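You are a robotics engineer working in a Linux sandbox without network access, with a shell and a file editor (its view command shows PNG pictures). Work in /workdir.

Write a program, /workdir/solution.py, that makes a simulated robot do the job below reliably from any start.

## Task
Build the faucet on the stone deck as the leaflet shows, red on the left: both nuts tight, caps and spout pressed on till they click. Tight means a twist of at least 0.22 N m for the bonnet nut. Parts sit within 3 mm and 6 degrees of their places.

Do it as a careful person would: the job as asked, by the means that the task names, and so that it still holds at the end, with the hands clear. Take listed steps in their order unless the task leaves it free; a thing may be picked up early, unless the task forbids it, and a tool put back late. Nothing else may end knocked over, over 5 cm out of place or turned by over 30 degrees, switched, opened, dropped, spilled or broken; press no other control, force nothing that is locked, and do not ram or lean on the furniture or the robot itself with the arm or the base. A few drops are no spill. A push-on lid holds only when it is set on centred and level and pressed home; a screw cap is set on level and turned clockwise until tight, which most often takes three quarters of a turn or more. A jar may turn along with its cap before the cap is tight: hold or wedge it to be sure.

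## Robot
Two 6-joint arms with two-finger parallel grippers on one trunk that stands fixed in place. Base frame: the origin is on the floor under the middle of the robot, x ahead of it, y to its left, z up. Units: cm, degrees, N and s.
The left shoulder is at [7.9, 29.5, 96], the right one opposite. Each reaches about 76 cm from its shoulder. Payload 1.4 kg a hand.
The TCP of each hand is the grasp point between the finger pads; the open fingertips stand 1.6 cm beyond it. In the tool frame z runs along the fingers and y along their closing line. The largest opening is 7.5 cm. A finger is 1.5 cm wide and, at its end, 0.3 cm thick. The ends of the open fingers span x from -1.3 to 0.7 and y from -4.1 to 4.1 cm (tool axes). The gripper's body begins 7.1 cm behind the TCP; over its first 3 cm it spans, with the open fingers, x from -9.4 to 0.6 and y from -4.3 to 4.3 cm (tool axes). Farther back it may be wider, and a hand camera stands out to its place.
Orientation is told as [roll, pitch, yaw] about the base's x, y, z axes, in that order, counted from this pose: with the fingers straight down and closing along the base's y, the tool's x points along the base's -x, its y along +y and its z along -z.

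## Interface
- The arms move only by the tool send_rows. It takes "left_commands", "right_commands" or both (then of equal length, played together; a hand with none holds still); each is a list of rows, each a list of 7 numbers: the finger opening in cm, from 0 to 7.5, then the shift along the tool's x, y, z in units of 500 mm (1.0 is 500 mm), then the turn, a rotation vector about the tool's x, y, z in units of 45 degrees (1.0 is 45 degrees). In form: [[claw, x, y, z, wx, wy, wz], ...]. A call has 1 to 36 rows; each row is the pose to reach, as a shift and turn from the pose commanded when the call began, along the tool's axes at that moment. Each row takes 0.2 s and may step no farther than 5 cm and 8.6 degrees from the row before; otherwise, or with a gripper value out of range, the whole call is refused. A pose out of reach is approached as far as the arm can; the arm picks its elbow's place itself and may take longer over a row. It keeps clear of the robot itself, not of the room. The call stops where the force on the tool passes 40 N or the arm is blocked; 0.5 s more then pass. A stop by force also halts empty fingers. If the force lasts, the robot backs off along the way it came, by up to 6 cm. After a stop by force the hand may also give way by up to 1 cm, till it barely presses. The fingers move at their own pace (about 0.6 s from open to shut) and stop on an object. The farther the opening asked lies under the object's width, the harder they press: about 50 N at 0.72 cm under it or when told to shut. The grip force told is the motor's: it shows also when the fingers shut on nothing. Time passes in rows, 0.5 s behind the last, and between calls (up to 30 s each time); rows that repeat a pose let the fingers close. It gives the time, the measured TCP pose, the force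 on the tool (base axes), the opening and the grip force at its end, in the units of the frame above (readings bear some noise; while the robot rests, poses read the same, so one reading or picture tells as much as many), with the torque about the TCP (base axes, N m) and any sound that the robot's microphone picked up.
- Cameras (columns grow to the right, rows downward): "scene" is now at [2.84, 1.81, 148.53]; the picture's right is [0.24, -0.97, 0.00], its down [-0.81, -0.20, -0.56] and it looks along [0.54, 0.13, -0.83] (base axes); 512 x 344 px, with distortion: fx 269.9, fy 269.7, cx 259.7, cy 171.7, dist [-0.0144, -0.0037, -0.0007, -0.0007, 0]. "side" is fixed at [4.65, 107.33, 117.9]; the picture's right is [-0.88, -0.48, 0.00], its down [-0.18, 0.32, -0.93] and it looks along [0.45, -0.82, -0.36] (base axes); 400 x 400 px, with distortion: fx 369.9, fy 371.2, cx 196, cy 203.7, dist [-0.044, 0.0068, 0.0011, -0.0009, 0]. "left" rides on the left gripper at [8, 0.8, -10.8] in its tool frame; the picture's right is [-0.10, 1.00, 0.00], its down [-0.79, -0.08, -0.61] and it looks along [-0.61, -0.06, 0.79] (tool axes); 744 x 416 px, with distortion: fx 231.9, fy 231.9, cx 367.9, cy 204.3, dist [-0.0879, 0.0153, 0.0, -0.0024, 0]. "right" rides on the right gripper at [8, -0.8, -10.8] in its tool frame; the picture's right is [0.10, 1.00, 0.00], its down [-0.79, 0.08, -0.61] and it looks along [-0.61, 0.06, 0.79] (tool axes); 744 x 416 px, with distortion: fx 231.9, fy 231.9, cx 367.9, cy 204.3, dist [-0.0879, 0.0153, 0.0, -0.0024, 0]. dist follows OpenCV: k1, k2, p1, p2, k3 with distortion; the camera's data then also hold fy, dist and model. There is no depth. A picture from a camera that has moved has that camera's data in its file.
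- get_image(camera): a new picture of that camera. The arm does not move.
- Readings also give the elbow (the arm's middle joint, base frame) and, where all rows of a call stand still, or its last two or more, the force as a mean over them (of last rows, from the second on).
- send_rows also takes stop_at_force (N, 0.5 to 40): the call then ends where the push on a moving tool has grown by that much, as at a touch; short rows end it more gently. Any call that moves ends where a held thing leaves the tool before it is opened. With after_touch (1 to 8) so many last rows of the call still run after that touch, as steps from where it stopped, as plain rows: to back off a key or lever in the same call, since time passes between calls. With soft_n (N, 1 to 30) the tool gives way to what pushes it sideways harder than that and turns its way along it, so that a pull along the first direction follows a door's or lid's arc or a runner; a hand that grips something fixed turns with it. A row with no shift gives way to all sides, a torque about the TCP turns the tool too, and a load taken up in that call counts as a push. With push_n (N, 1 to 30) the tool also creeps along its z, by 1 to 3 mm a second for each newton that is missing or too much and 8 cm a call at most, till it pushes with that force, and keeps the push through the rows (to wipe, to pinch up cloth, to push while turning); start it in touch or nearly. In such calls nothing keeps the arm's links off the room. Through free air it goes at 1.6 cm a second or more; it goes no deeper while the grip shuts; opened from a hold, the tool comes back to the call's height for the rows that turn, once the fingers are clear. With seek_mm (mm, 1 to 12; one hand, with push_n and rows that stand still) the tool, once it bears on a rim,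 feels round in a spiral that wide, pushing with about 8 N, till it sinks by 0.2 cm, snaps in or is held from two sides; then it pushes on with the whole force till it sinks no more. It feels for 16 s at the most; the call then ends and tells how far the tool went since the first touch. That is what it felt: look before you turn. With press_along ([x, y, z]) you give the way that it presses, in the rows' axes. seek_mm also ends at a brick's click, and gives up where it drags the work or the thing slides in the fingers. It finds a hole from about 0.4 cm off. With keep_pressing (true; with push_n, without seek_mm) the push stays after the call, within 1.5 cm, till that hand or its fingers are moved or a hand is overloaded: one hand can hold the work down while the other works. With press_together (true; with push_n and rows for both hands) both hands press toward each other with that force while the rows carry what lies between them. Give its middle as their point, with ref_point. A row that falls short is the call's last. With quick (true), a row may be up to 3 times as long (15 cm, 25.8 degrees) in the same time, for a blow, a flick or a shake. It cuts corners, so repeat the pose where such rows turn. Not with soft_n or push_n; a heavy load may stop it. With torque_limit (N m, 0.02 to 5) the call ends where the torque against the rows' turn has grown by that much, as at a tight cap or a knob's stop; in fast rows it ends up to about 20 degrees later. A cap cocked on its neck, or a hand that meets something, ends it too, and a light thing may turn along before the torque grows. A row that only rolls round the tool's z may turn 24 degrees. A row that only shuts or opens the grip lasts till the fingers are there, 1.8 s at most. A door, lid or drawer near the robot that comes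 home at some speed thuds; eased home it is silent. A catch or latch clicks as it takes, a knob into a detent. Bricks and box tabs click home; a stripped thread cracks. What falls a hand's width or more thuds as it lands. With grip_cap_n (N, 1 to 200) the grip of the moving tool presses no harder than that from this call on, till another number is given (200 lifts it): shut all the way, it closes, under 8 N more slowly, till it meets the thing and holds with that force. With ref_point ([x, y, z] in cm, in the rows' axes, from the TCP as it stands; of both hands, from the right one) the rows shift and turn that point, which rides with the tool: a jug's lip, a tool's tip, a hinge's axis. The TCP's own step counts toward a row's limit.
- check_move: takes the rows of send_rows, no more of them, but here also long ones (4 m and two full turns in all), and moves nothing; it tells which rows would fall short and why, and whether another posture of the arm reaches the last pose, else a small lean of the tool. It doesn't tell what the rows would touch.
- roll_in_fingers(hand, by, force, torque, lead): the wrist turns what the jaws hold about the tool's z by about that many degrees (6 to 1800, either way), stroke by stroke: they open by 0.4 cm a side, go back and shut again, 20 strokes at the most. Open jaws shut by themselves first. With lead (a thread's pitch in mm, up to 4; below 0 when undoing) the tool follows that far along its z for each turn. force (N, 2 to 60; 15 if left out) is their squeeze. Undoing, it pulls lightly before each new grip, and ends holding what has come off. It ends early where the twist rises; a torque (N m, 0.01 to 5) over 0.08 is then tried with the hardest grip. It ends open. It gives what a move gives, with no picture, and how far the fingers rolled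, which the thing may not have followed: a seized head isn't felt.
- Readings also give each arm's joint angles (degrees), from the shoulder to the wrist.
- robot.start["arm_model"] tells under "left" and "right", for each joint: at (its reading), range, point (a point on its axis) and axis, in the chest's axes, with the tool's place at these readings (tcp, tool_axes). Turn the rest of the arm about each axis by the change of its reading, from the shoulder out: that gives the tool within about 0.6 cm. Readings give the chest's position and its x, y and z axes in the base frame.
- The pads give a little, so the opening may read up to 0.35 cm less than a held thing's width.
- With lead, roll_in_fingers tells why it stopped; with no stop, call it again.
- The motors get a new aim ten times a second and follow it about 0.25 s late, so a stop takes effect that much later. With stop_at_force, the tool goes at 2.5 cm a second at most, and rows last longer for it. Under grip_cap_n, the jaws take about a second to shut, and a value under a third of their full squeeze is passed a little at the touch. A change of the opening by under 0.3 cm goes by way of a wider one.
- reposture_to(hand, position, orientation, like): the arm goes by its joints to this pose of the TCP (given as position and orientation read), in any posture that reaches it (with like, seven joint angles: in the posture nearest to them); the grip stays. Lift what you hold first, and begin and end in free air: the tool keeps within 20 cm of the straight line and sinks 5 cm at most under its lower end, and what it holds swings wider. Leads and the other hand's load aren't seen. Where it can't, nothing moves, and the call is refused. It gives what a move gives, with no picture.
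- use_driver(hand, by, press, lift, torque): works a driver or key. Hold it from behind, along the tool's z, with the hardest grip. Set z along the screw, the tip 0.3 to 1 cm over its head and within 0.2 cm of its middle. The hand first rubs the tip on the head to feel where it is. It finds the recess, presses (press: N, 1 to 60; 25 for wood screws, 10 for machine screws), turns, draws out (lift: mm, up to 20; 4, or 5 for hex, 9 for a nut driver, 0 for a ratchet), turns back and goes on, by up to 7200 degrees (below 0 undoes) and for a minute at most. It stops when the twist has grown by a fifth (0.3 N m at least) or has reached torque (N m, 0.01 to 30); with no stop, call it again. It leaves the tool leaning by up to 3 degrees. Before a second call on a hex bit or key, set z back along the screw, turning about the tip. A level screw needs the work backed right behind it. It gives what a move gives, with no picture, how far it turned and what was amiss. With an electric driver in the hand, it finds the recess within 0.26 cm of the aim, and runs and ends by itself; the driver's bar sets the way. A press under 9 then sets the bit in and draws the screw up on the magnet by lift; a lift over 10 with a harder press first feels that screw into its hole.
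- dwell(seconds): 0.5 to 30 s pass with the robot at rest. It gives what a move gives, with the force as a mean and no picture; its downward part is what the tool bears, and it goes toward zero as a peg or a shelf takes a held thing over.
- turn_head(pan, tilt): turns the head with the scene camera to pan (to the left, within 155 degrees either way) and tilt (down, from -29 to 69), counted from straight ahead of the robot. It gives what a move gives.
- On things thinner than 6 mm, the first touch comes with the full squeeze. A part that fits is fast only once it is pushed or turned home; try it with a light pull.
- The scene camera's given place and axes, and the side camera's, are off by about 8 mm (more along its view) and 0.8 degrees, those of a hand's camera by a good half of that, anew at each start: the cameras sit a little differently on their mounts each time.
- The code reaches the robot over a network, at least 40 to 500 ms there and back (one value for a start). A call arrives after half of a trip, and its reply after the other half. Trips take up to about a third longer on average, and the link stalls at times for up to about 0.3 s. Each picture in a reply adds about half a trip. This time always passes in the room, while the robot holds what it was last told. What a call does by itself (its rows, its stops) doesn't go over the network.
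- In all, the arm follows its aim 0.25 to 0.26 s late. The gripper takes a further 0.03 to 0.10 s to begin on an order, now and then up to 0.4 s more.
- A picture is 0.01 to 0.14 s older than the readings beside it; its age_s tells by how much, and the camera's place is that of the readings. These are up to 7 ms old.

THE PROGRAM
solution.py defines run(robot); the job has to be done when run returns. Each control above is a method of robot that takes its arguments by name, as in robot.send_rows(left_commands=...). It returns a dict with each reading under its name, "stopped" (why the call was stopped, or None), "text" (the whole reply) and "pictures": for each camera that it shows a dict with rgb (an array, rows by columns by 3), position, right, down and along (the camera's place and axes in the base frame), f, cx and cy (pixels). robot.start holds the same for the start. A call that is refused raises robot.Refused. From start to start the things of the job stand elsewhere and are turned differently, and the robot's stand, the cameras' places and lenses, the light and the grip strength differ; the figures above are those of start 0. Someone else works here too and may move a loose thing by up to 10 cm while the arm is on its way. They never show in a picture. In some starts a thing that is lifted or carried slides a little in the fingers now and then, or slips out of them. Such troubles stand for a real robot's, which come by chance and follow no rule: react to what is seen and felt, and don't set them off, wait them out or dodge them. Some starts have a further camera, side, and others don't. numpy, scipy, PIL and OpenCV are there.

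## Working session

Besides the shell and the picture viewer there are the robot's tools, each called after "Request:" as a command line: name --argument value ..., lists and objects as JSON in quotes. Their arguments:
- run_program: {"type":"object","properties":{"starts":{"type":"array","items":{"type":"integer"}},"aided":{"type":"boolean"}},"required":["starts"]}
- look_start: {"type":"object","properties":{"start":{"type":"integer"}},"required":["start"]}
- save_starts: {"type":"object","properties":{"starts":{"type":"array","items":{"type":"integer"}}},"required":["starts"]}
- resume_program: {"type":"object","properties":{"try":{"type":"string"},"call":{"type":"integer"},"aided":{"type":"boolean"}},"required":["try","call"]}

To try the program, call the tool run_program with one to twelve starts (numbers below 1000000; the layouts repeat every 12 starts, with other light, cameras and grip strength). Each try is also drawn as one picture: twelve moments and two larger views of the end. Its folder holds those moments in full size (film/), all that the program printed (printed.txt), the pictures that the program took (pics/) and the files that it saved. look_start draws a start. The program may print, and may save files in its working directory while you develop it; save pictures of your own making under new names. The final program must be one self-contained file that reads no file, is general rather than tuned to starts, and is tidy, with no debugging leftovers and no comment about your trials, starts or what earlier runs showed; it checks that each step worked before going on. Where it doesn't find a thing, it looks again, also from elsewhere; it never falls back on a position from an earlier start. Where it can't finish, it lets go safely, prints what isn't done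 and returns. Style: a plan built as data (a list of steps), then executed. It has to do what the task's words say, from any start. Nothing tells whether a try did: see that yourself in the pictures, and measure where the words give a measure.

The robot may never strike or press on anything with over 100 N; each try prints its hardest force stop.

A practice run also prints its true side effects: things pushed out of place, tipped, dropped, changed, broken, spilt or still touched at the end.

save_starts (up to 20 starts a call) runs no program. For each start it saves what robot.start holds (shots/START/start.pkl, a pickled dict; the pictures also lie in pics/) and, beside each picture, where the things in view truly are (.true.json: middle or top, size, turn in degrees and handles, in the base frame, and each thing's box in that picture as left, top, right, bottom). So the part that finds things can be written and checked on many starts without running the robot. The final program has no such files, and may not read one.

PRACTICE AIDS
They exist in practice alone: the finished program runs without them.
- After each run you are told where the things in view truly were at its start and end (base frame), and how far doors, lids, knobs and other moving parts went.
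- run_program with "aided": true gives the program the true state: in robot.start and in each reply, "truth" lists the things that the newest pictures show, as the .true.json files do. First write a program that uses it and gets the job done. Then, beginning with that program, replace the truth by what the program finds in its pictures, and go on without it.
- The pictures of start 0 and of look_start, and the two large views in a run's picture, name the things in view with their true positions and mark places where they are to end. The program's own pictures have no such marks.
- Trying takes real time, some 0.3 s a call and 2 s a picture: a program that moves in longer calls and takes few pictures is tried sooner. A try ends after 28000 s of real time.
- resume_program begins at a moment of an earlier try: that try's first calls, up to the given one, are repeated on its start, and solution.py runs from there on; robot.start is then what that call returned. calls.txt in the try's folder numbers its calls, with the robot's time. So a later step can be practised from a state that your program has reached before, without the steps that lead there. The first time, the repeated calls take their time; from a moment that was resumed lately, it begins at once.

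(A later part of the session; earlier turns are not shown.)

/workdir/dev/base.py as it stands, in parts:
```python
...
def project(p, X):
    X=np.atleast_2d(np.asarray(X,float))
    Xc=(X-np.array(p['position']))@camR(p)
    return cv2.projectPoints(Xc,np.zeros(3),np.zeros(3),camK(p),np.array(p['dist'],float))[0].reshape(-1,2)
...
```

View /workdir/v/a.png

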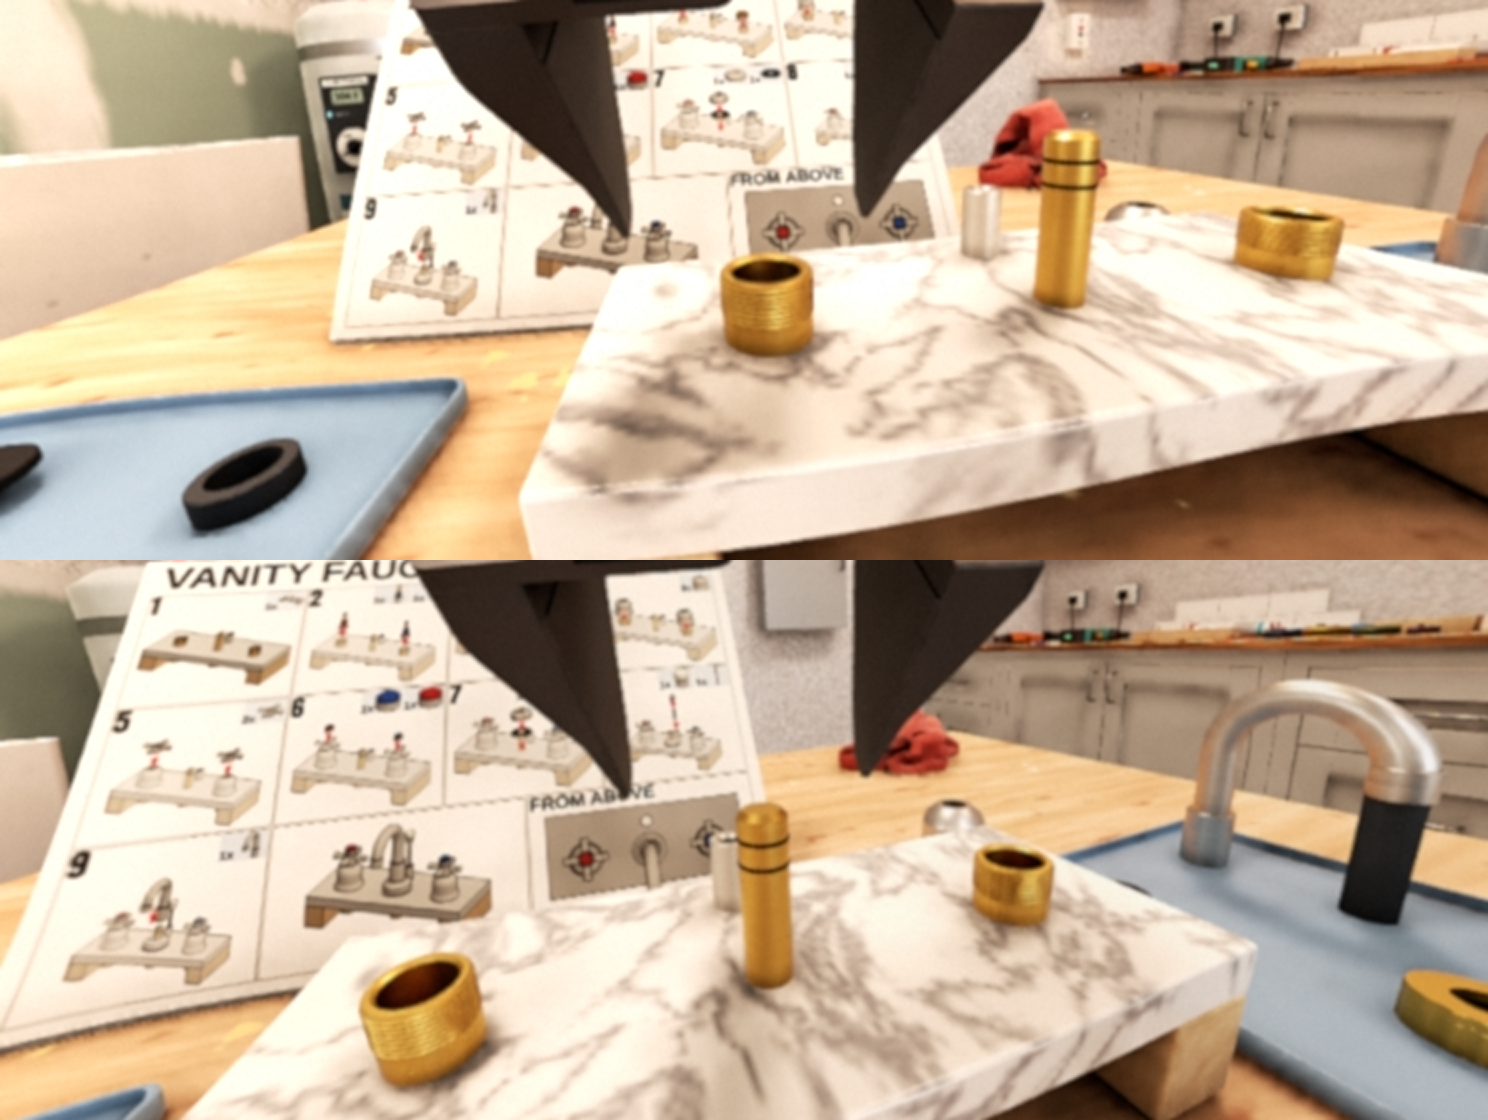

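```bash
cd /workdir; cat > dev/vis.py <<'EOF'
import numpy as np, cv2, math
from scipy.spatial.transform import Rotation as Rot

UP = np.array([0.0, 0.0, 1.0])

def unit(v):
    v = np.asarray(v, float)
    return v / np.maximum(np.linalg.norm(v, axis=-1, keepdims=True), 1e-9)

def turn(vec):
    return Rot.from_rotvec(vec, degrees=True).as_matrix()

def frame(p=(0, 0, 0), R=np.eye(3)):
    T = np.eye(4); T[:3, :3] = R; T[:3, 3] = p
    return T

def upright(x, y, z, yaw=0.0):
    return frame((x, y, z), turn(UP * yaw))

def inv(T):
    return frame(-T[:3, :3].T @ T[:3, 3], T[:3, :3].T)

def apply(T, X):
    return np.asarray(X, float) @ T[:3, :3].T + T[:3, 3]

class View:
    def __init__(self, pic):
        self.rgb = pic['rgb'].astype(np.float32)
        u, _, vt = np.linalg.svd(np.array([pic['right'], pic['down'], pic['along']], float).T)
        self.T = frame(pic['position'], u @ vt)
        self.f = np.array([pic['f'], pic.get('fy', pic['f'])], float)
        self.c = np.array([pic['cx'], pic['cy']], float)
        self.dist = np.array(pic.get('dist', np.zeros(5)), float)
    @property
    def eye(self): return self.T[:3, 3]
    def project(self, X):
        Xc = (np.asarray(X, float) - self.eye) @ self.T[:3, :3]
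        n = Xc[..., :2] / np.maximum(Xc[..., 2:], 0.2 * np.linalg.norm(Xc, axis=-1, keepdims=True) + 1e-9)
        x, y = n[..., 0], n[..., 1]
        k1, k2, p1, p2, k3 = self.dist
        r2 = np.minimum(x * x + y * y, 5.0)
        g = 1 + r2 * (k1 + r2 * (k2 + r2 * k3))
        d = np.stack([x * g + 2 * p1 * x * y + p2 * (r2 + 2 * x * x), y * g + p1 * (r2 + 2 * y * y) + 2 * p2 * x * y], -1)
        return d * self.f + self.c
    def rays(self, uv):
        K = np.array([[self.f[0], 0, self.c[0]], [0, self.f[1], self.c[1]], [0, 0, 1]])
        n = cv2.undistortPointsIter(np.asarray(uv, float).reshape(-1, 1, 2), K, self.dist, None, None, (3, 40, 1e-6)).reshape(-1, 2)
        return unit(np.c_[n, np.ones(len(n))]) @ self.T[:3, :3].T
    def on_plane(self, uv, z):
        d = self.rays(uv)
        return self.eye + d * ((z - self.eye[2]) / d[:, 2])[:, None]
    def within(self, uv, margin=3):
        h, w = self.rgb.shape[:2]
        return (uv[..., 0] > margin) & (uv[..., 0] < w - 1 - margin) & (uv[..., 1] > margin) & (uv[..., 1] < h - 1 - margin)

def sample(img, uv, how=cv2.INTER_LINEAR):
    flat = uv.reshape(-1, 2).astype(np.float32)
    n = len(flat); rows = n // 4096 + 1
    m = np.zeros((rows * 4096, 2), np.float32); m[:n] = flat
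    out = cv2.remap(img, m.reshape(rows, 4096, 2), None, how, borderMode=cv2.BORDER_REPLICATE)
    return out.reshape((-1,) + img.shape[2:])[:n].reshape(uv.shape[:-1] + img.shape[2:])

class Lathe:
    """Solid of revolution: an outline of (radius, height) corners, and the rings on it that show as edges."""
    def __init__(self, outline, rings, T=np.eye(4)):
        self.o = np.array(outline, float); self.rings = np.array(rings, float).reshape(-1, 2); self.T = T
    def distance(self, X):
        X = apply(inv(self.T), X)
        P = np.stack([np.hypot(X[..., 0], X[..., 1]), X[..., 2]], -1)[..., None, :]
        a, b = self.o, np.roll(self.o, -1, 0); e = b - a
        t = np.clip(((P - a) * e).sum(-1) / np.maximum((e * e).sum(-1), 1e-9), 0, 1)
        d = np.linalg.norm(P - a - t[..., None] * e, axis=-1) + 99 * ((a[:, 0] == 0) & (b[:, 0] == 0))
        cross = ((a[:, 1] > P[..., 1]) != (b[:, 1] > P[..., 1])) & (P[..., 0] < a[:, 0] + (P[..., 1] - a[:, 1]) * e[:, 0] / np.where(e[:, 1] == 0, 1, e[:, 1]))
        return d.min(-1) * np.where(cross.sum(-1) % 2, -1, 1)
    def edges(self, eye, step, counts=None):
        eye = apply(inv(self.T), eye); P, D = [], []
        rho, phi = math.hypot(eye[0], eye[1]), math.atan2(eye[1], eye[0])
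        for r, z in self.rings:
            a = phi + np.linspace(0, 2 * np.pi, 2 * max(4, round(np.pi * round(r, 0 if counts else 2) / step) if not counts else 24), endpoint=False)
            P.append(np.c_[r * np.cos(a), r * np.sin(a), z + 0 * a]); D.append(np.c_[-np.sin(a), np.cos(a), 0 * a])
        for (r0, z0), (r1, z1) in zip(self.o[:-1], self.o[1:]):
            if z1 - z0 < 0.12 or r0 + r1 == 0: continue
            k = (r1 - r0) / (z1 - z0); c = (r0 + k * (eye[2] - z0)) / max(rho, 1e-6)
            if abs(c) > 0.98 and not counts: continue
            n = 8 if counts else max(1, round((z1 - z0) / step)); t = (np.arange(n) + 0.5) / n
            for s in (-1, 1):
                a = phi + s * math.acos(np.clip(c, -1, 1)); r = r0 + t * (r1 - r0)
                P.append(np.c_[r * math.cos(a), r * math.sin(a), z0 + t * (z1 - z0)])
                D.append(np.tile(unit([k * math.cos(a), k * math.sin(a), 1]), (n, 1)))
        if not P: return np.zeros((0, 3)), np.zeros((0, 3))
        return apply(self.T, np.vstack(P)), np.vstack(D) @ self.T[:3, :3].T

class Box:
    def __init__(self, lo, hi):
        self.lo, self.hi = np.array(lo, float), np.array(hi, float)
    def distance(self, X):
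        q = np.maximum(self.lo - X, X - self.hi)
        return np.linalg.norm(np.maximum(q, 0), axis=-1) + np.minimum(q.max(-1), 0)
    def edges(self, eye, step, counts=None):
        P, D = [], []; c = np.array([self.lo, self.hi])
        for ax in range(3):
            i, j = (ax + 1) % 3, (ax + 2) % 3
            n = 16 if counts else max(2, round((self.hi[ax] - self.lo[ax]) / (4 * step)))
            for a in (0, 1):
                for b in (0, 1):
                    p = np.zeros((n, 3)); p[:, i] = c[a, i]; p[:, j] = c[b, j]
                    p[:, ax] = self.lo[ax] + (np.arange(n) + 0.5) / n * (self.hi[ax] - self.lo[ax])
                    P.append(p); D.append(np.tile(np.eye(3)[ax], (n, 1)))
        return np.vstack(P), np.vstack(D)

def visible(P, eye, solids):
    d = eye - P; L = np.linalg.norm(d, axis=1, keepdims=True)
    t = np.minimum(np.geomspace(0.12, 30, 48), L)
    X = P[:, None] + (d / L)[:, None] * t[..., None]
    ok = np.ones(len(P), bool)
    for s in solids: ok &= s.distance(X).min(1) > -0.015
    return ok

def profiles(view, uv, nrm, reach):
    s = np.arange(-reach - 0.5, reach + 0.51, 0.25)
    tan = np.c_[-nrm[:, 1], nrm[:, 0]]
    c = sum(sample(view.rgb, uv[:, None] + s[:, None] * nrm[:, None] + k * tan[:, None], cv2.INTER_CUBIC) for k in (-0.8, 0, 0.8)) / 3
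    return s[2:-2], np.linalg.norm(c[:, 4:] - c[:, :-4], axis=-1)

def overlay(view, pts, box, zoom=6, extra=None):
    x0, y0, x1, y1 = [int(v) for v in box]; h, w = view.rgb.shape[:2]
    x0, y0, x1, y1 = max(x0, 0), max(y0, 0), min(x1, w), min(y1, h)
    im = cv2.resize(np.clip(view.rgb[y0:y1, x0:x1, ::-1], 0, 255).astype(np.uint8), None, fx=zoom, fy=zoom, interpolation=cv2.INTER_CUBIC)
    for P, col in ((pts, (0, 255, 0)), (extra, (255, 0, 255))):
        if P is None: continue
        for u, v in P: cv2.circle(im, (int(round((u - x0 + .5) * zoom - .5)), int(round((v - y0 + .5) * zoom - .5))), 1, col, -1)
    return im[::-1, ::-1].copy()
EOF
cat > dev/cal.py <<'EOF'
import sys,pickle; sys.path.insert(0,'dev')
from vis import *
from scipy.optimize import least_squares
np.set_printoptions(precision=2,suppress=True,linewidth=200)
def calibrate(build,dims,free,views,poses,iters=(5,3,2,1.5,1.5),tiltw=0.3,verbose=True):
    """fit the named dimensions and one pose per view"""
    dims=dict(dims); poses=[p.copy() for p in poses]; d0=dict(dims)
    def geo(d,T,v):
        eye=apply(inv(T),v.eye); S=build(d); E=[s.edges(eye,0.2,True) for s in S]
        P=np.vstack([e[0] for e in E]); D=np.vstack([e[1] for e in E]); return S,eye,P,D
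    def mod(T,x): return frame(T[:3,3]+x[:3],turn(x[3:])@T[:3,:3])
    for reach in iters:
        M=[]
        for v,T in zip(views,poses):
            S,eye,P,D=geo(dims,T,v); uv=v.project(apply(T,P)); t=unit(v.project(apply(T,P+0.02*D))-uv); n=np.c_[t[:,1],-t[:,0]]
            ok=visible(P,eye,S)&v.within(uv,6)
            s,g=profiles(v,uv,n,reach); gg=g*np.exp(-0.5*(s/reach/0.8)**2)
            pk=np.zeros_like(g,bool); pk[:,1:-1]=(g[:,1:-1]>=g[:,2:])&(g[:,1:-1]>g[:,:-2]); k=np.clip(np.argmax(gg*pk,1),1,len(s)-2); i=np.arange(len(k))
            a,b,c=g[i,k-1],g[i,k],g[i,k+1]; off=s[k]+0.25*np.clip(0.5*(a-c)/np.minimum(a-2*b+c,-1e-6),-1,1)
            w=ok*pk[i,k]*np.clip((b-5)/30,0,1); M.append((uv+off[:,None]*n,n,w))
        def res(x):
            d=dict(dims); d.update(zip(free,x[:len(free)])); out=[[(d[k]-d0[k])*1.0 for k in free]]
            for j,(v,T,(m,n,w)) in enumerate(zip(views,poses,M)):
                y=x[len(free)+6*j:][:6]; T2=mod(T,y); P=geo(d,T2,v)[2]
                out+= [((v.project(apply(T2,P))-m)*n).sum(1)*w, y[3:]*tiltw]
            return np.concatenate(out)
        x=least_squares(res,np.r_[[dims[k] for k in free],np.zeros(6*len(views))],loss='cauchy',f_scale=0.25*reach,max_nfev=12).x
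        dims.update(zip(free,x[:len(free)])); poses=[mod(T,x[len(free)+6*j:][:6]) for j,T in enumerate(poses)]
    if verbose:
        print({k:round(float(dims[k]),2) for k in free})
        for T in poses: print('  ',T[:3,3],Rot.from_matrix(T[:3,:3]).as_euler('xyz',degrees=True))
    return dims,poses
def show(build,d,v,T,zoom=6,pad=8):
    eye=apply(inv(T),v.eye); S=build(d); E=[s.edges(eye,0.2) for s in S]; P=np.vstack([e[0] for e in E])
    uv=v.project(apply(T,P[visible(P,eye,S)])); uv=uv[v.within(uv)]
    return overlay(v,uv,np.r_[uv.min(0)-pad,uv.max(0)+pad],zoom)
def tile(ims,W=1500):
    rows=[];row=[];w=0
    for im in ims:
        if row and w+im.shape[1]>W: rows.append(row);row=[];w=0
        row.append(im);w+=im.shape[1]
    rows.append(row); out=[]
    W=max(sum(i.shape[1] for i in r) for r in rows)
    for r in rows:
        h=max(i.shape[0] for i in r); x=np.hstack([np.pad(i,((0,h-i.shape[0]),(0,0),(0,0))) for i in r]); out.append(np.pad(x,((0,0),(0,W-x.shape[1]),(0,0))))
    return np.vstack(out)
EOF
cat > dev/a4.py <<'EOF'
import sys; sys.path.insert(0,'dev')
from cal import *
log={l[0]:View(l[5]) for l in pickle.load(open('runs/006_start1/log.pkl','rb'))}
# picked points in the flipped, 2x pictures
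def px(u,v,top): return np.array([743-(u/2-0.25),415-((v-top)/2-0.25+120)])
pts={'valveL':dict(FL=px(521,497,0),BL=px(617,268,0),vL=px(766,266,0),vR=px(1291,213,0),sh=px(1070,133,0),g=px(980,188,0),FLb=px(527,565,0)),
     'shank':dict(FR=px(1258,945,560),BR=px(982,828,560),BL=px(350,938,560),vL=px(416,980,560),vR=px(1013,854,560),sh=px(760,808,560),g=px(730,834,560),FRb=px(1245,997,560))}
def model(x):
    ht,hv,a,xs,xg,hg,th=x
    return dict(FL=(-6.5,16,ht),BL=(6.5,16,ht),FR=(-6.5,-16,ht),BR=(6.5,-16,ht),vL=(xs,a,ht+hv),vR=(xs,-a,ht+hv),sh=(xs,0,12.4),g=(xg,0,ht+hg),FLb=(-6.5,16,ht-th),FRb=(-6.5,-16,ht-th))
def res(x):
    m=model(x[:7]); out=[]
    for j,(k,d) in enumerate(pts.items()):
        y=x[7+6*j:][:6]; T=frame(np.array([61.8,14.6,74])+y[:3],turn(y[3:])@turn(UP*-1))
        for n,uv in d.items(): out.append(log[k].project(apply(T,m[n]))-uv)
        out.append(y*0.05)
    return np.concatenate(out)
r=least_squares(res,np.r_[6.5,2.2,10.2,0,4,3,2,np.zeros(12)]); print(r.x,np.abs(r.fun).max())
EOF
python3 dev/a4.py
```

```text
[ 6.31  2.61 10.01 -1.37  3.47  3.4   1.9   1.51  0.23  0.82  0.4  -3.07 -1.76  1.79 -0.28  1.08 -0.43 -2.92 -1.29] 2.9614474547897203
```

```bash
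cd /workdir; cat > dev/a5.py <<'EOF'
import sys; sys.path.insert(0,'dev')
from cal import *
log={l[0]:View(l[5]) for l in pickle.load(open('runs/006_start1/log.pkl','rb'))}
def deck(d):
    t=d['ht']; S=[Box((-6.5,-16,t-d['th']),(6.5,16,t))]
    for y in (-d['a'],d['a']):
        S.append(Lathe([(0,0),(d['rv'],0),(d['rv'],d['hv']),(d['ri'],d['hv']),(d['ri'],0.1),(0,0.1)],[(d['rv'],0),(d['rv'],d['hv']),(d['ri'],d['hv'])],frame((d['xs'],y,t))))
    S.append(Lathe([(0,0),(d['rs'],0),(d['rs'],d['hs']-0.25),(d['rs']-0.25,d['hs']),(0,d['hs'])],[(d['rs'],0),(d['rs']-0.25,d['hs'])],frame((d['xs2'],0,t))))
    S.append(Lathe([(0,0),(d['rg'],0),(d['rg'],d['hg']),(d['rgi'],d['hg']),(d['rgi'],0.1),(0,0.1)],[(d['rg'],0),(d['rg'],d['hg']),(d['rgi'],d['hg'])],frame((d['xg'],0,t))))
    return S
d=dict(ht=6.4,th=2,a=10,rv=1.45,ri=1.1,hv=2.5,xs=-1.4,xs2=-1.4,rs=0.75,hs=6.0,rg=0.75,rgi=0.4,hg=3.3,xg=3.5)
V=[log[k] for k in('valveL','shank','valveR')]
P=[frame(np.array([61.8,14.6,74])+y[:3],turn(y[3:])@turn(UP*-1)) for y in np.array([[1.51,0.23,0.73,0.4,-3.07,-1.76],[1.79,-0.28,1,-0.43,-2.92,-1.29],[1.6,-0.6,0.9,-0.9,-2.8,-1.3]])]
d,P=calibrate(deck,d,[k for k in d if k!='ht'],V,P,iters=(8,5,3,2,1.5,1.5),tiltw=0.01)
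cv2.imwrite('v/a.png',tile([show(deck,d,v,T,3) for v,T in zip(V,P)])[:,:1900])
EOF
python3 dev/a5.py
```

```text
{'th': 1.84, 'a': 10.24, 'rv': 1.4, 'ri': 1.0, 'hv': 2.11, 'xs': -0.9, 'xs2': -0.88, 'rs': 0.8, 'hs': 5.82, 'rg': 0.83, 'rgi': 0.01, 'hg': 3.11, 'xg': 3.81}
   [63.06 14.64 75.07] [ 0.52 -3.54 -2.16]
   [63.4  14.23 75.1 ] [-0.15 -2.41 -1.87]
   [63.45 14.05 75.25] [-0.99 -3.48 -1.59]
```

View /workdir/v/a.png

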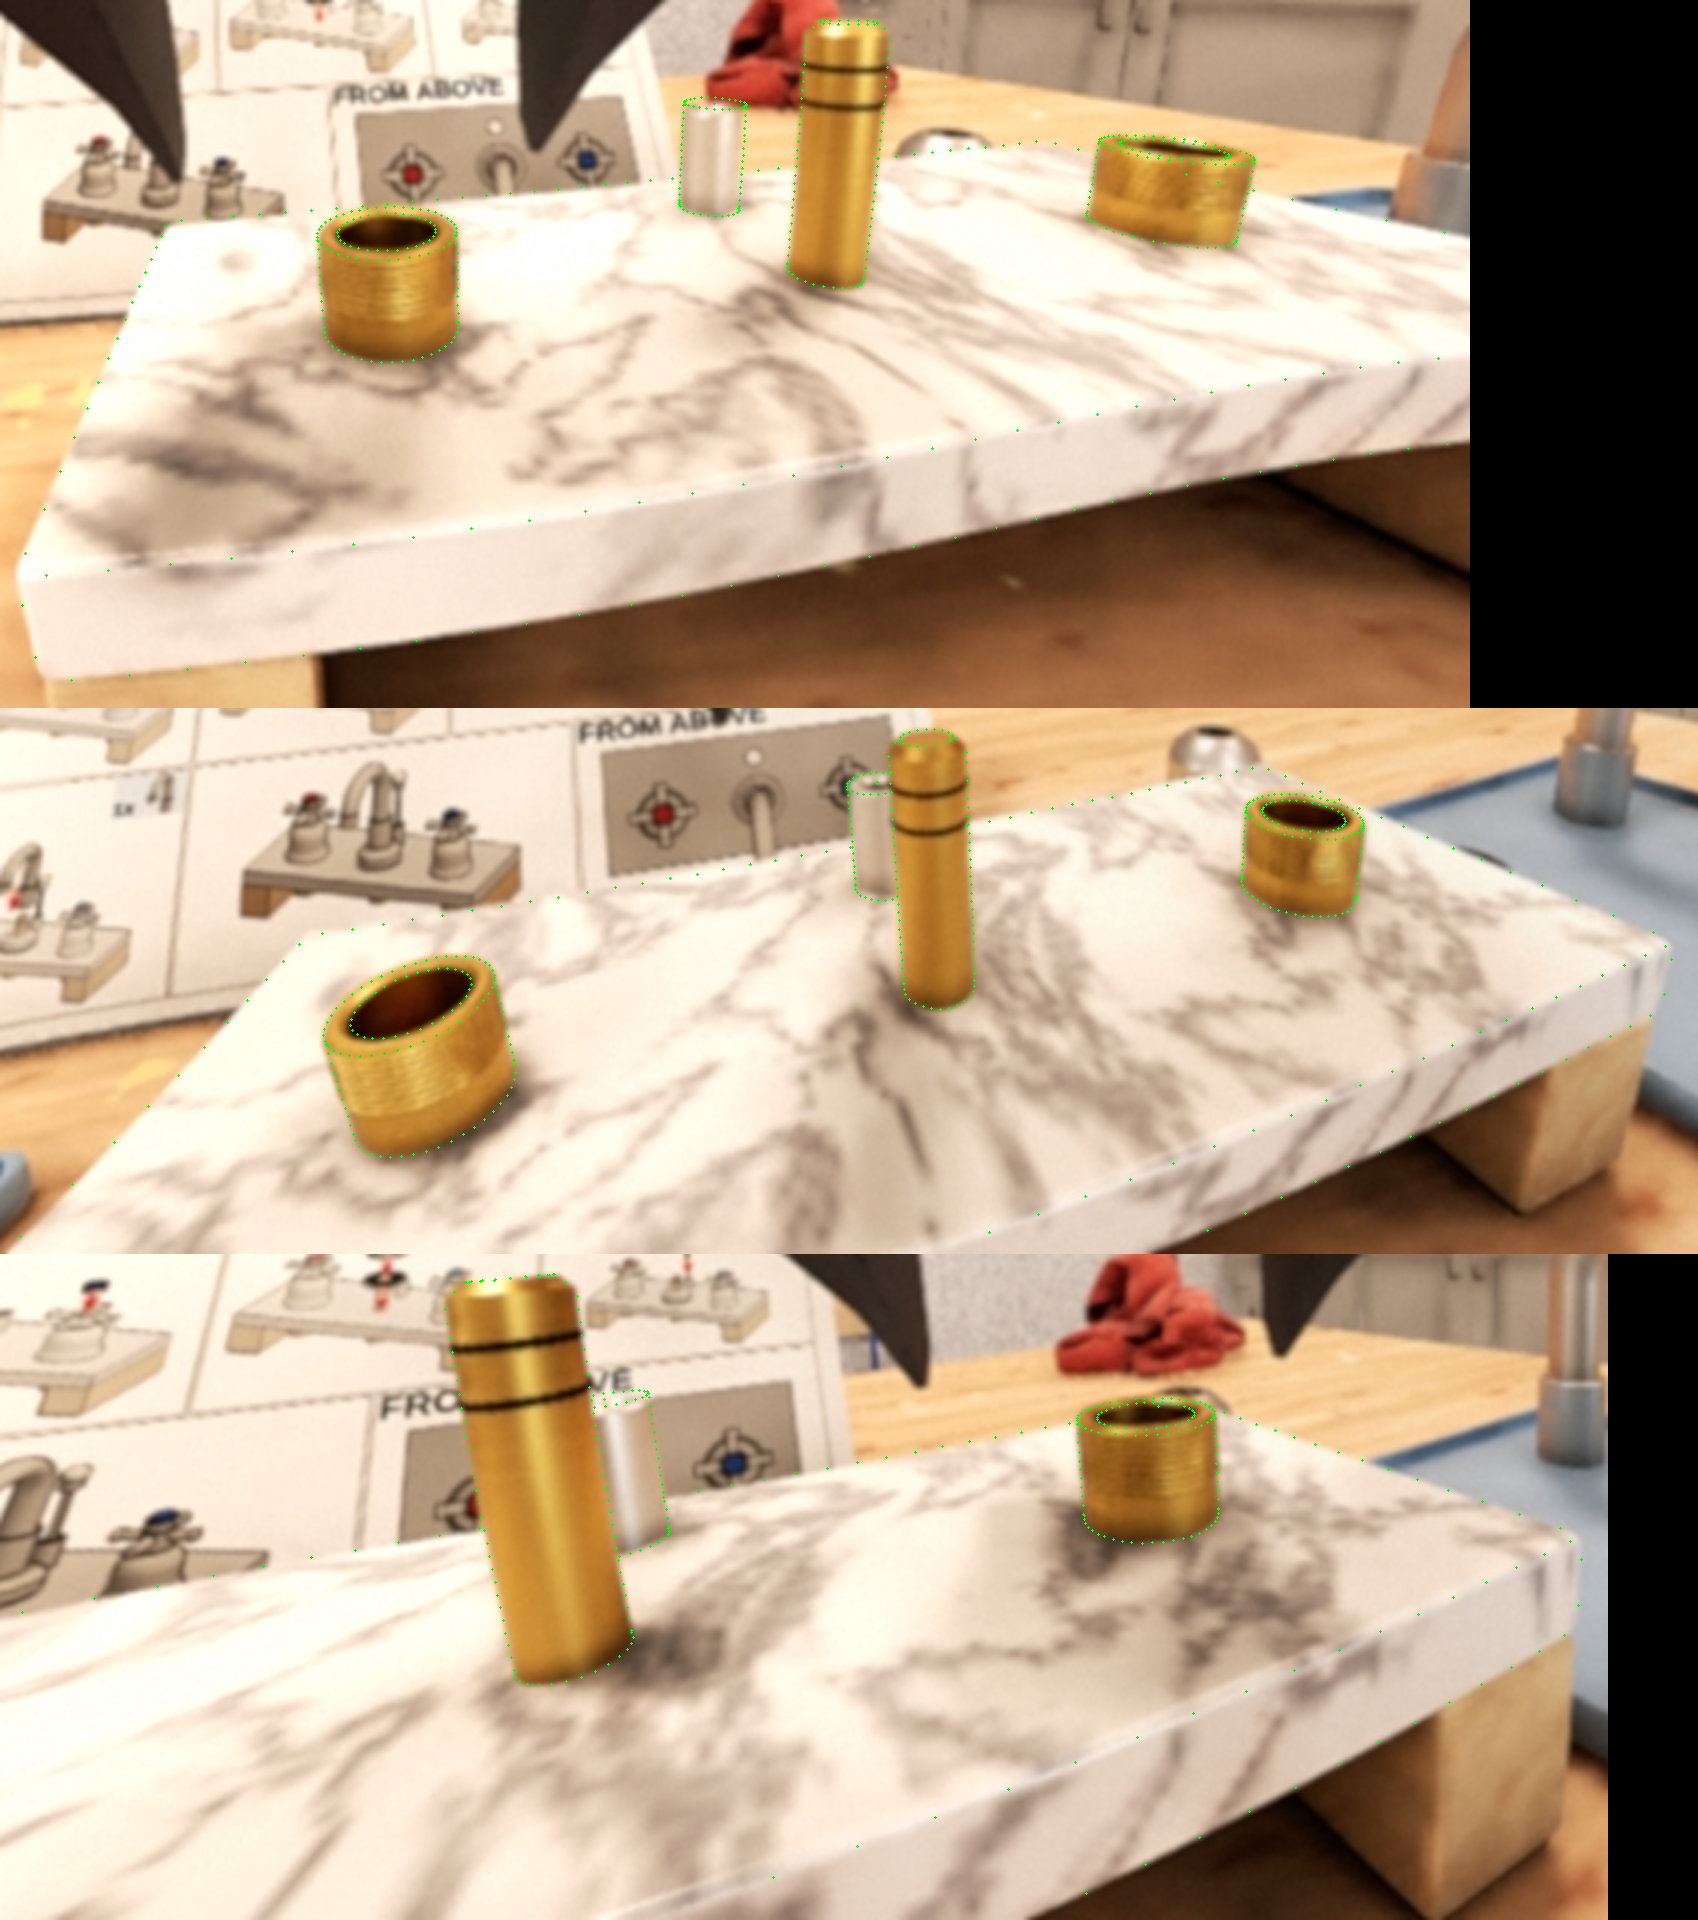

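```bash
cd /workdir; cat > dev/a6.py <<'EOF'
import sys; sys.path.insert(0,'dev')
from cal import *
raw={l[0]:l for l in pickle.load(open('runs/006_start1/log.pkl','rb'))}
log={k:View(l[5]) for k,l in raw.items()}
def px(u,v): return np.array([743-(u/2.5-0.3+276),415-(v/2.5-0.3+170)])
def place(v,uv,local,width_px,width_cm,name):
    d=v.rays(uv)[0]; dist=232*width_cm/(width_px/2.5)/ (d@v.T[:3,2])
    psi=np.arctan2(raw[name][3][1,2],raw[name][3][0,2])
    R=turn(-3*np.array([-np.sin(psi),np.cos(psi),0]))
    return frame(v.eye+d*dist-R@np.array(local),R)
def cart(d): return [Lathe([(0,0),(d['r0']-.1,0),(d['r0'],.1),(d['r0'],d['z1']),(1.3,d['z1']),(1.3,d['z2']),(d['r2'],d['z2']),(d['r2'],d['z3']),(d['r3'],d['z3']),(d['r3'],7.8),(0,7.8)],[(d['r0'],0),(1.3,d['z1']),(1.3,d['z2']),(d['r2'],d['z2']),(d['r2'],d['z3']),(d['r3'],d['z3']),(d['r3'],7.8)])]
def tall(d): return [Lathe([(d['r0']-.2,0),(d['r0'],0),(d['r1'],d['z1']),(d['r2'],d['z2']),(d['r3'],4.7),(d['ri'],4.7),(d['ri'],3)],[(d['r0'],0),(d['r1'],d['z1']),(d['r3'],4.7),(d['ri'],4.7)])]
def nut(d): return [Lathe([(1.5,0),(1.8,0),(1.8,d['h']),(d['ri'],d['h']),(d['ri'],.1)],[(1.8,0),(1.8,d['h']),(d['ri'],d['h'])])]
def gasket(d): return [Lathe([(0,0),(2.65,0),(2.65,d['h']),(0,d['h'])],[(2.65,0),(2.65,d['h']),(d['ri'],d['h'])])]
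def low(d): return [Lathe([(0,0),(2.55,0),(2.55,d['z1']),(d['r2'],d['h']),(d['ri'],d['h']),(d['ri'],.1),(0,.1)],[(2.55,0),(2.55,d['z1']),(d['r2'],d['h']),(d['ri'],d['h'])])]
def cap(d): return [Lathe([(0,0),(1.1,0),(1.1,d['z1']),(d['r1'],d['z1']),(d['r1'],d['h']-.2),(d['r1']-.2,d['h']),(0,d['h'])],[(1.1,0),(d['r1'],d['z1']),(d['r1']-.1,d['h']-.05)])]
def white(d): return [Lathe([(0,0),(d['r0'],0),(d['r0'],d['z1']),(.9,d['z1']),(.9,d['h']),(0,d['h'])],[(d['r0'],0),(.9,d['z1']),(.9,d['h'])])]
def cross(d):
    S=[Lathe([(0,0),(d['r0'],0),(d['r0'],d['h']-.2),(d['r1'],d['h']-.2),(d['r1'],d['h']),(d['ri'],d['h']),(d['ri'],.1),(0,.1)],[(d['r0'],0),(d['r1'],d['h']),(d['ri'],d['h'])])]
    for k in range(4):
        S.append(Lathe([(0,1),(d['ra'],1),(d['ra'],d['la']),(d['rk'],d['lk']),(d['rk'],d['lk']+.2),(d['re'],3.4),(0,3.4)],[(d['re'],3.4),(d['rk'],d['lk']+.1)],frame((0,0,d['za']),turn(UP*90*k)@turn([0,90,0]))))
    return S
jobs=[('cart',cart,dict(r0=.95,z1=2,z2=2.3,r2=.8,z3=4.9,r3=.4),(260,258),2.3,94,2.6),
('tall',tall,dict(r0=2.65,r1=2.45,z1=3.1,r2=2.05,z2=4.1,r3=1.35,ri=.9),(228,170),4.7,66,1.8),
('nut',nut,dict(h=1.8,ri=.85),(227,195),1.8,140,3.6),
('gasket',gasket,dict(h=.5,ri=.8),(220,182),.5,194,5.3),
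('low',low,dict(z1=1,r2=1.7,h=2.1,ri=.8),(204,171),2.1,203,5.1),
('redcap',cap,dict(z1=.8,r1=1.07,h=1.5),(220,170),1.5,85,2.2),
('bluecap',cap,dict(z1=.8,r1=1.07,h=1.5),(266,226),1.5,79,2.2),
('white',white,dict(r0=.7,z1=1.0,h=2.2),(380,385),2.2,102,1.8),
('cross',cross,dict(r0=1.0,r1=1.2,h=2.2,ri=.45,ra=.42,la=2.6,rk=.65,lk=2.9,re=.45,za=1.4),(220,184),2.2,88,2.4)]
ims=[]
for name,b,d,uv,z,wp,wc in jobs:
    v=log[name]; T=place(v,px(*uv),(0,0,z),wp,wc,name)
    if name=='cross': T[:3,:3]=T[:3,:3]@turn(UP*-127)
    print(name,T[:3,3]); d,P=calibrate(b,d,list(d),[v],[T],iters=(3,2,1.5,1.5),tiltw=0.5); ims.append(show(b,d,v,P[0],4 if name in('cart',) else 5))
cv2.imwrite('v/a.png',tile(ims,1400))
EOF
python3 dev/a6.py
```

```text
cart [50.45 18.75 74.57]Traceback (most recent call last):
  File "/workdir/dev/a6.py", line 36, in <module>
    print(name,T[:3,3]); d,P=calibrate(b,d,list(d),[v],[T],iters=(3,2,1.5,1.5),tiltw=0.5); ims.append(show(b,d,v,P[0],4 if name in('cart',) else 5))
                             ~~~~~~~~~^^^^^^^^^^^^^^^^^^^^^^^^^^^^^^^^^^^^^^^^^^^^^^^^^^^
  File "/workdir/dev/cal.py", line 27, in calibrate
    x=least_squares(res,np.r_[[dims[k] for k in free],np.zeros(6*len(views))],loss='cauchy',f_scale=0.25*reach,max_nfev=12).x
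      ~~~~~~~~~~~~~^^^^^^^^^^^^^^^^^^^^^^^^^^^^^^^^^^^^^^^^^^^^^^^^^^^^^^^^^^^^^^^^^^^^^^^^^^^^^^^^^^^^^^^^^^^^^^^^^^^^^^^^
    return func(*args, **kwargs)
    result = trf(vector_fun.fun, vector_fun.jac, x0, f0, J0, lb, ub, ftol, xtol,
                 gtol, max_nfev, x_scale, loss_function, tr_solver,
                 tr_options.copy(), verbose, callback=callback_wrapped)
    return trf_no_bounds(
        fun, jac, x0, f0, J0, ftol, xtol, gtol, max_nfev, x_scale,
        loss_function, tr_solver, tr_options, verbose, callback=callback)
    f_new = fun(x_new)
    self._update_fun()
    ~~~~~~~~~~~~~~~~^^
    self.f = self.fun_wrapped(xp_copy(self.x))
             ~~~~~~~~~~~~~~~~^^^^^^^^^^^^^^^^^
    return np.atleast_1d(self.fun(x))
                         ~~~~~~~~^^^
    return self.f(x, *self.args, **self.kwargs)
           ~~~~~~^^^^^^^^^^^^^^^^^^^^^^^^^^^^^^
  File "/workdir/dev/cal.py", line 25, in res
    out+= [((v.project(apply(T2,P))-m)*n).sum(1)*w, y[3:]*tiltw]
             ~~~~~~~~~~~~~~~~~~~~~~^~
ValueError: operands could not be broadcast together with shapes (384,2) (400,2) 
```

View /workdir/v/a.png

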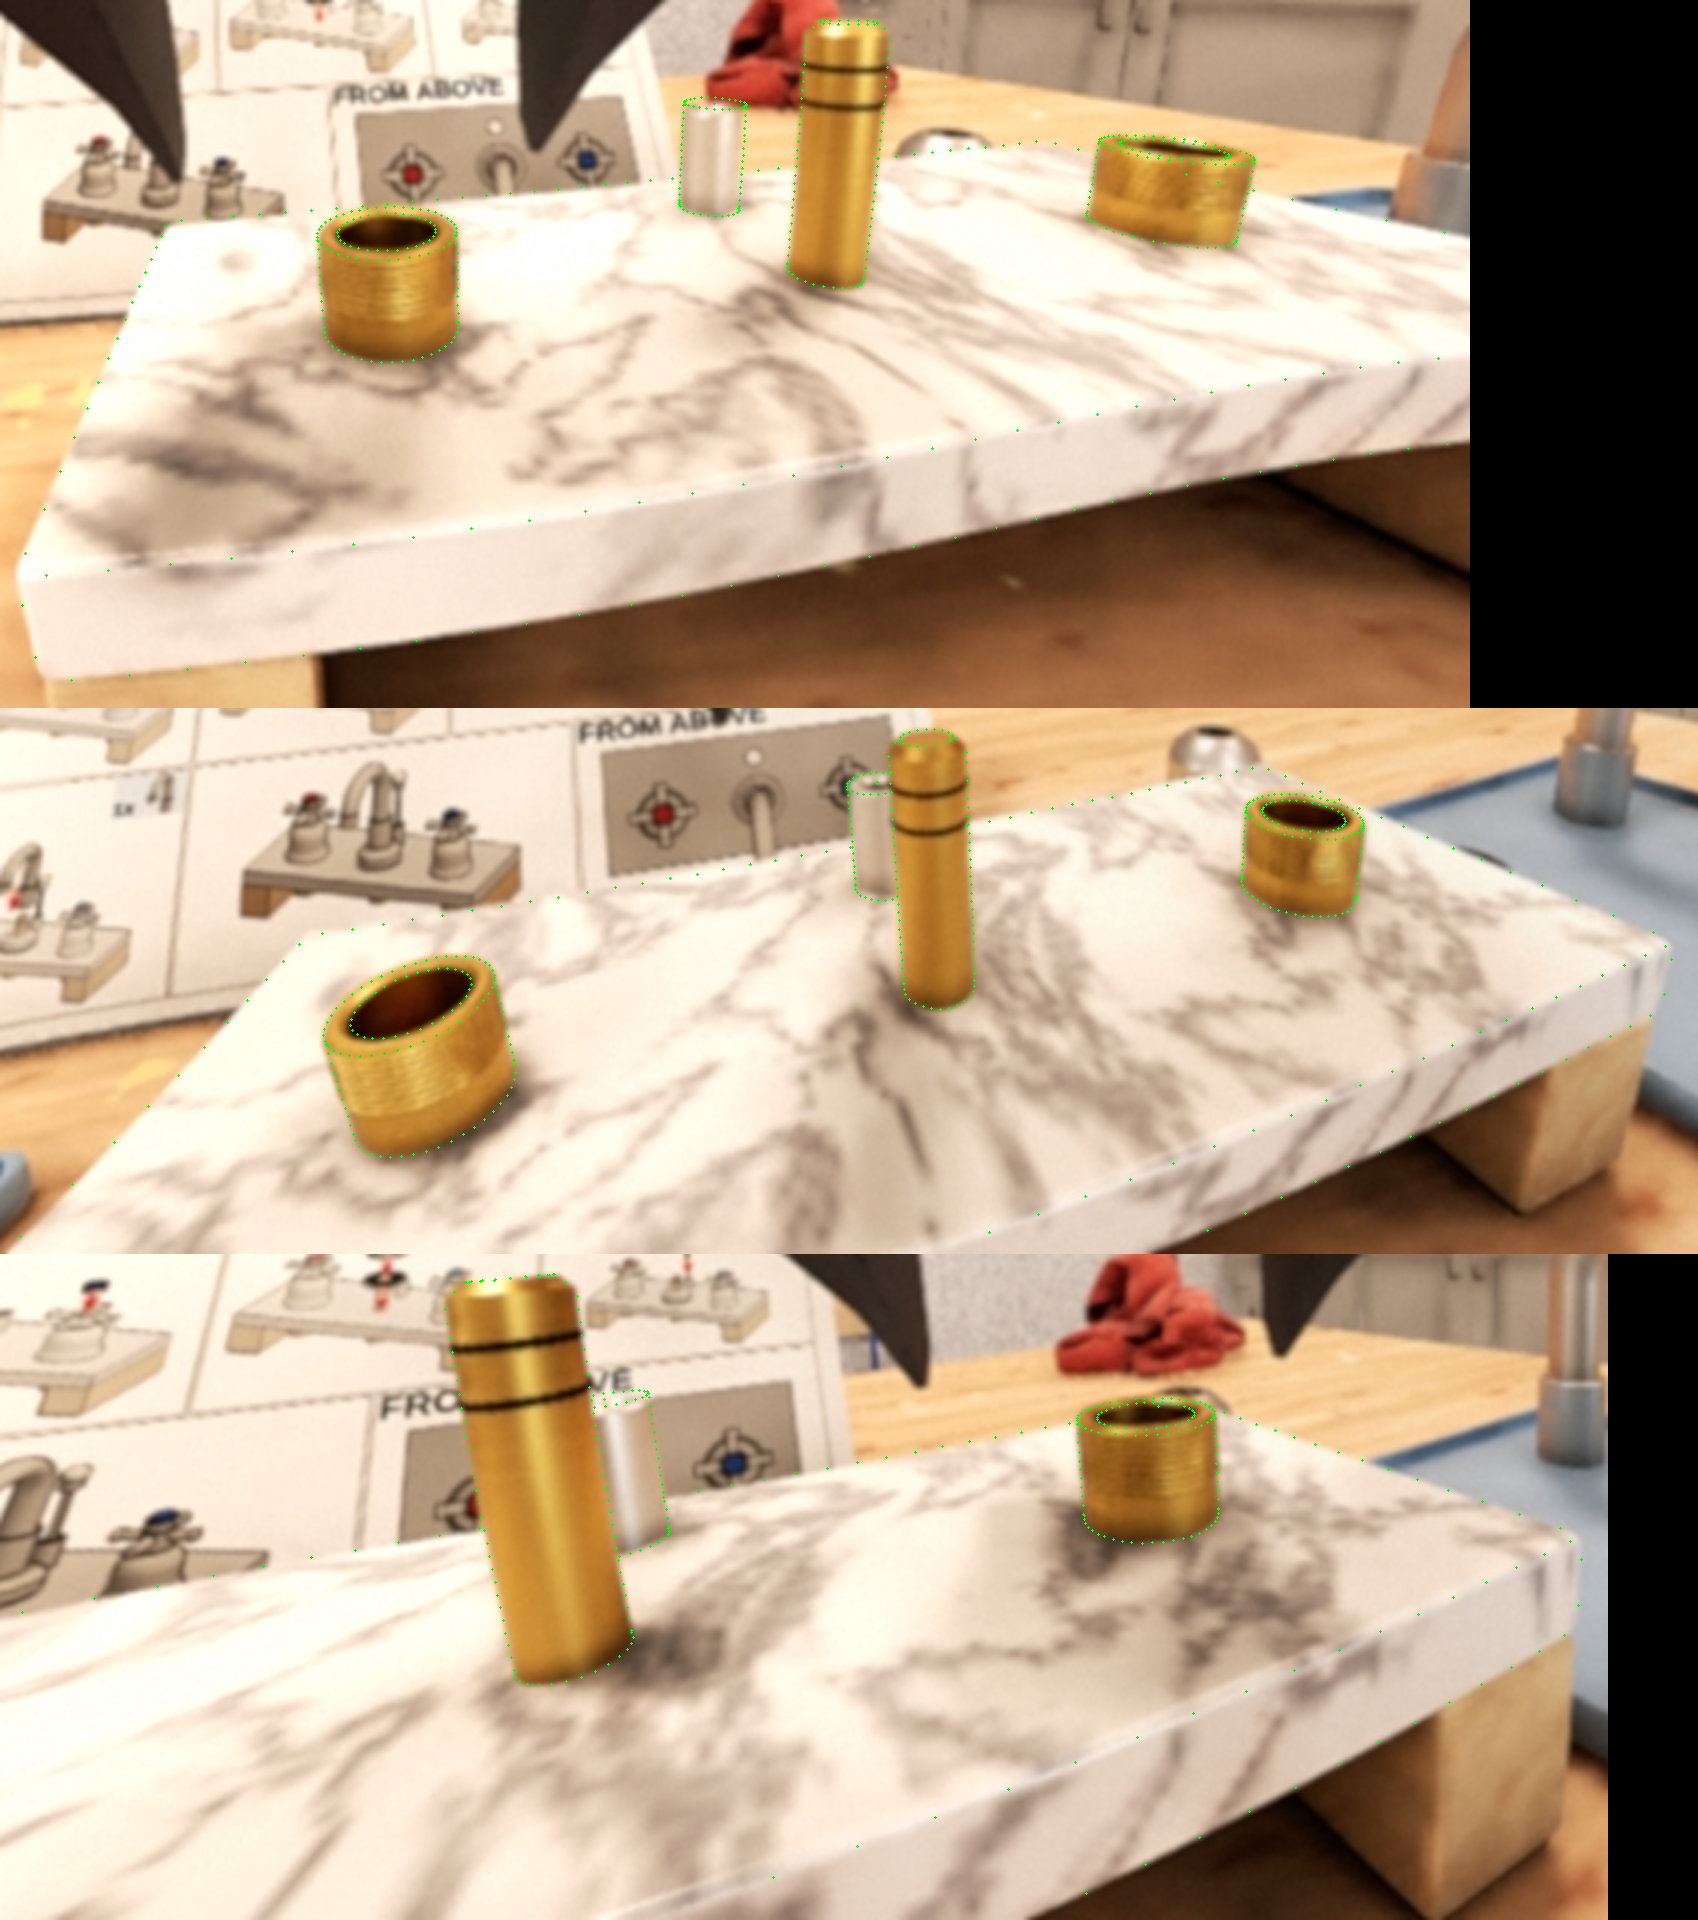

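```bash
cd /workdir; rm v/a.png; sed -i 's/if z1 - z0 < 0.12 or r0 + r1 == 0: continue/if z1 - z0 <= 0 or r0 + r1 == 0: continue/' dev/vis.py; sed -i "s/(d\['r0'\]-.1,0),(d\['r0'\],.1),(d\['r0'\],d/(d['r0'],0),(d['r0'],d/" dev/a6.py; python3 dev/a6.py 2>&1 | tail -30
```

```text
    x=least_squares(res,np.r_[[dims[k] for k in free],np.zeros(6*len(views))],loss='cauchy',f_scale=0.25*reach,max_nfev=12).x
      ~~~~~~~~~~~~~^^^^^^^^^^^^^^^^^^^^^^^^^^^^^^^^^^^^^^^^^^^^^^^^^^^^^^^^^^^^^^^^^^^^^^^^^^^^^^^^^^^^^^^^^^^^^^^^^^^^^^^^
    return func(*args, **kwargs)
    result = trf(vector_fun.fun, vector_fun.jac, x0, f0, J0, lb, ub, ftol, xtol,
                 gtol, max_nfev, x_scale, loss_function, tr_solver,
                 tr_options.copy(), verbose, callback=callback_wrapped)
    return trf_no_bounds(
        fun, jac, x0, f0, J0, ftol, xtol, gtol, max_nfev, x_scale,
        loss_function, tr_solver, tr_options, verbose, callback=callback)
    f_new = fun(x_new)
    self._update_fun()
    ~~~~~~~~~~~~~~~~^^
    self.f = self.fun_wrapped(xp_copy(self.x))
             ~~~~~~~~~~~~~~~~^^^^^^^^^^^^^^^^^
    return np.atleast_1d(self.fun(x))
                         ~~~~~~~~^^^
    return self.f(x, *self.args, **self.kwargs)
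           ~~~~~~^^^^^^^^^^^^^^^^^^^^^^^^^^^^^^
  File "/workdir/dev/cal.py", line 25, in res
    out+= [((v.project(apply(T2,P))-m)*n).sum(1)*w, y[3:]*tiltw]
             ~~~~~~~~~~~~~~~~~~~~~~^~
ValueError: operands could not be broadcast together with shapes (384,2) (400,2) 
```

View /workdir/v/a.png

```text
The path /workdir/v/a.png does not exist. Please provide a valid path.
```

```bash
cd /workdir; sed -i 's/if z1 - z0 <= 0 or r0 + r1 == 0: continue/if (z1 == z0 if counts else z1 <= z0) or r0 + r1 == 0: continue/' dev/vis.py; python3 dev/a6.py 2>&1 | tail -30 | cut -c1-200
```

```text
cart [50.45 18.75 74.57]
{'r0': 0.97, 'z1': 2.24, 'z2': 2.24, 'r2': 0.78, 'z3': 4.87, 'r3': 0.45}
   [50.51 18.73 74.71] [-1.37 -5.47  0.05]
tall [47.38 32.71 73.9 ]
{'r0': 2.23, 'r1': 2.14, 'z1': 3.39, 'r2': 1.92, 'z2': 4.05, 'r3': 1.24, 'ri': 0.8}
   [46.03 33.3  74.89] [ 0.17 -2.4   0.01]
nut [57.37 45.37 75.01]
{'h': 1.69, 'ri': 0.84}
   [57.31 45.41 75.16] [ 0.97 -2.25 -0.01]
gasket [63.43 57.24 76.37]
{'h': 0.39, 'ri': 0.85}
   [63.52 57.31 76.5 ] [ 2.2  -2.71 -0.05]
low [41.26 60.92 75.31]
{'z1': 1.09, 'r2': 1.65, 'h': 1.95, 'ri': 0.76}
   [41.13 60.87 75.56] [ 2.88 -1.93 -0.03]
redcap [54.51 61.65 74.88]
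{'z1': 0.91, 'r1': 1.15, 'h': 1.44}
   [55.17 62.09 74.57] [ 3.21 -8.04 -0.13]
bluecap [ 45.66 -22.23  73.33]
{'z1': 0.87, 'r1': 1.07, 'h': 1.42}
   [ 45.54 -22.28  73.6 ] [ 0.92 -8.22 -0.05]
white [ 38.53 -39.33  73.12]
{'r0': 0.73, 'z1': 0.86, 'h': 2.12}
   [ 38.33 -39.23  73.39] [ 0.69 -1.98  0.01]
cross [49.89 45.86 74.55]
{'r0': 1.11, 'r1': 1.26, 'h': 2.31, 'ri': 0.45, 'ra': 0.52, 'la': 2.67, 'rk': 0.69, 'lk': 2.89, 're': 0.44, 'za': 1.51}
   [50.16 45.97 74.23] [   2.01    1.55 -126.29]
```

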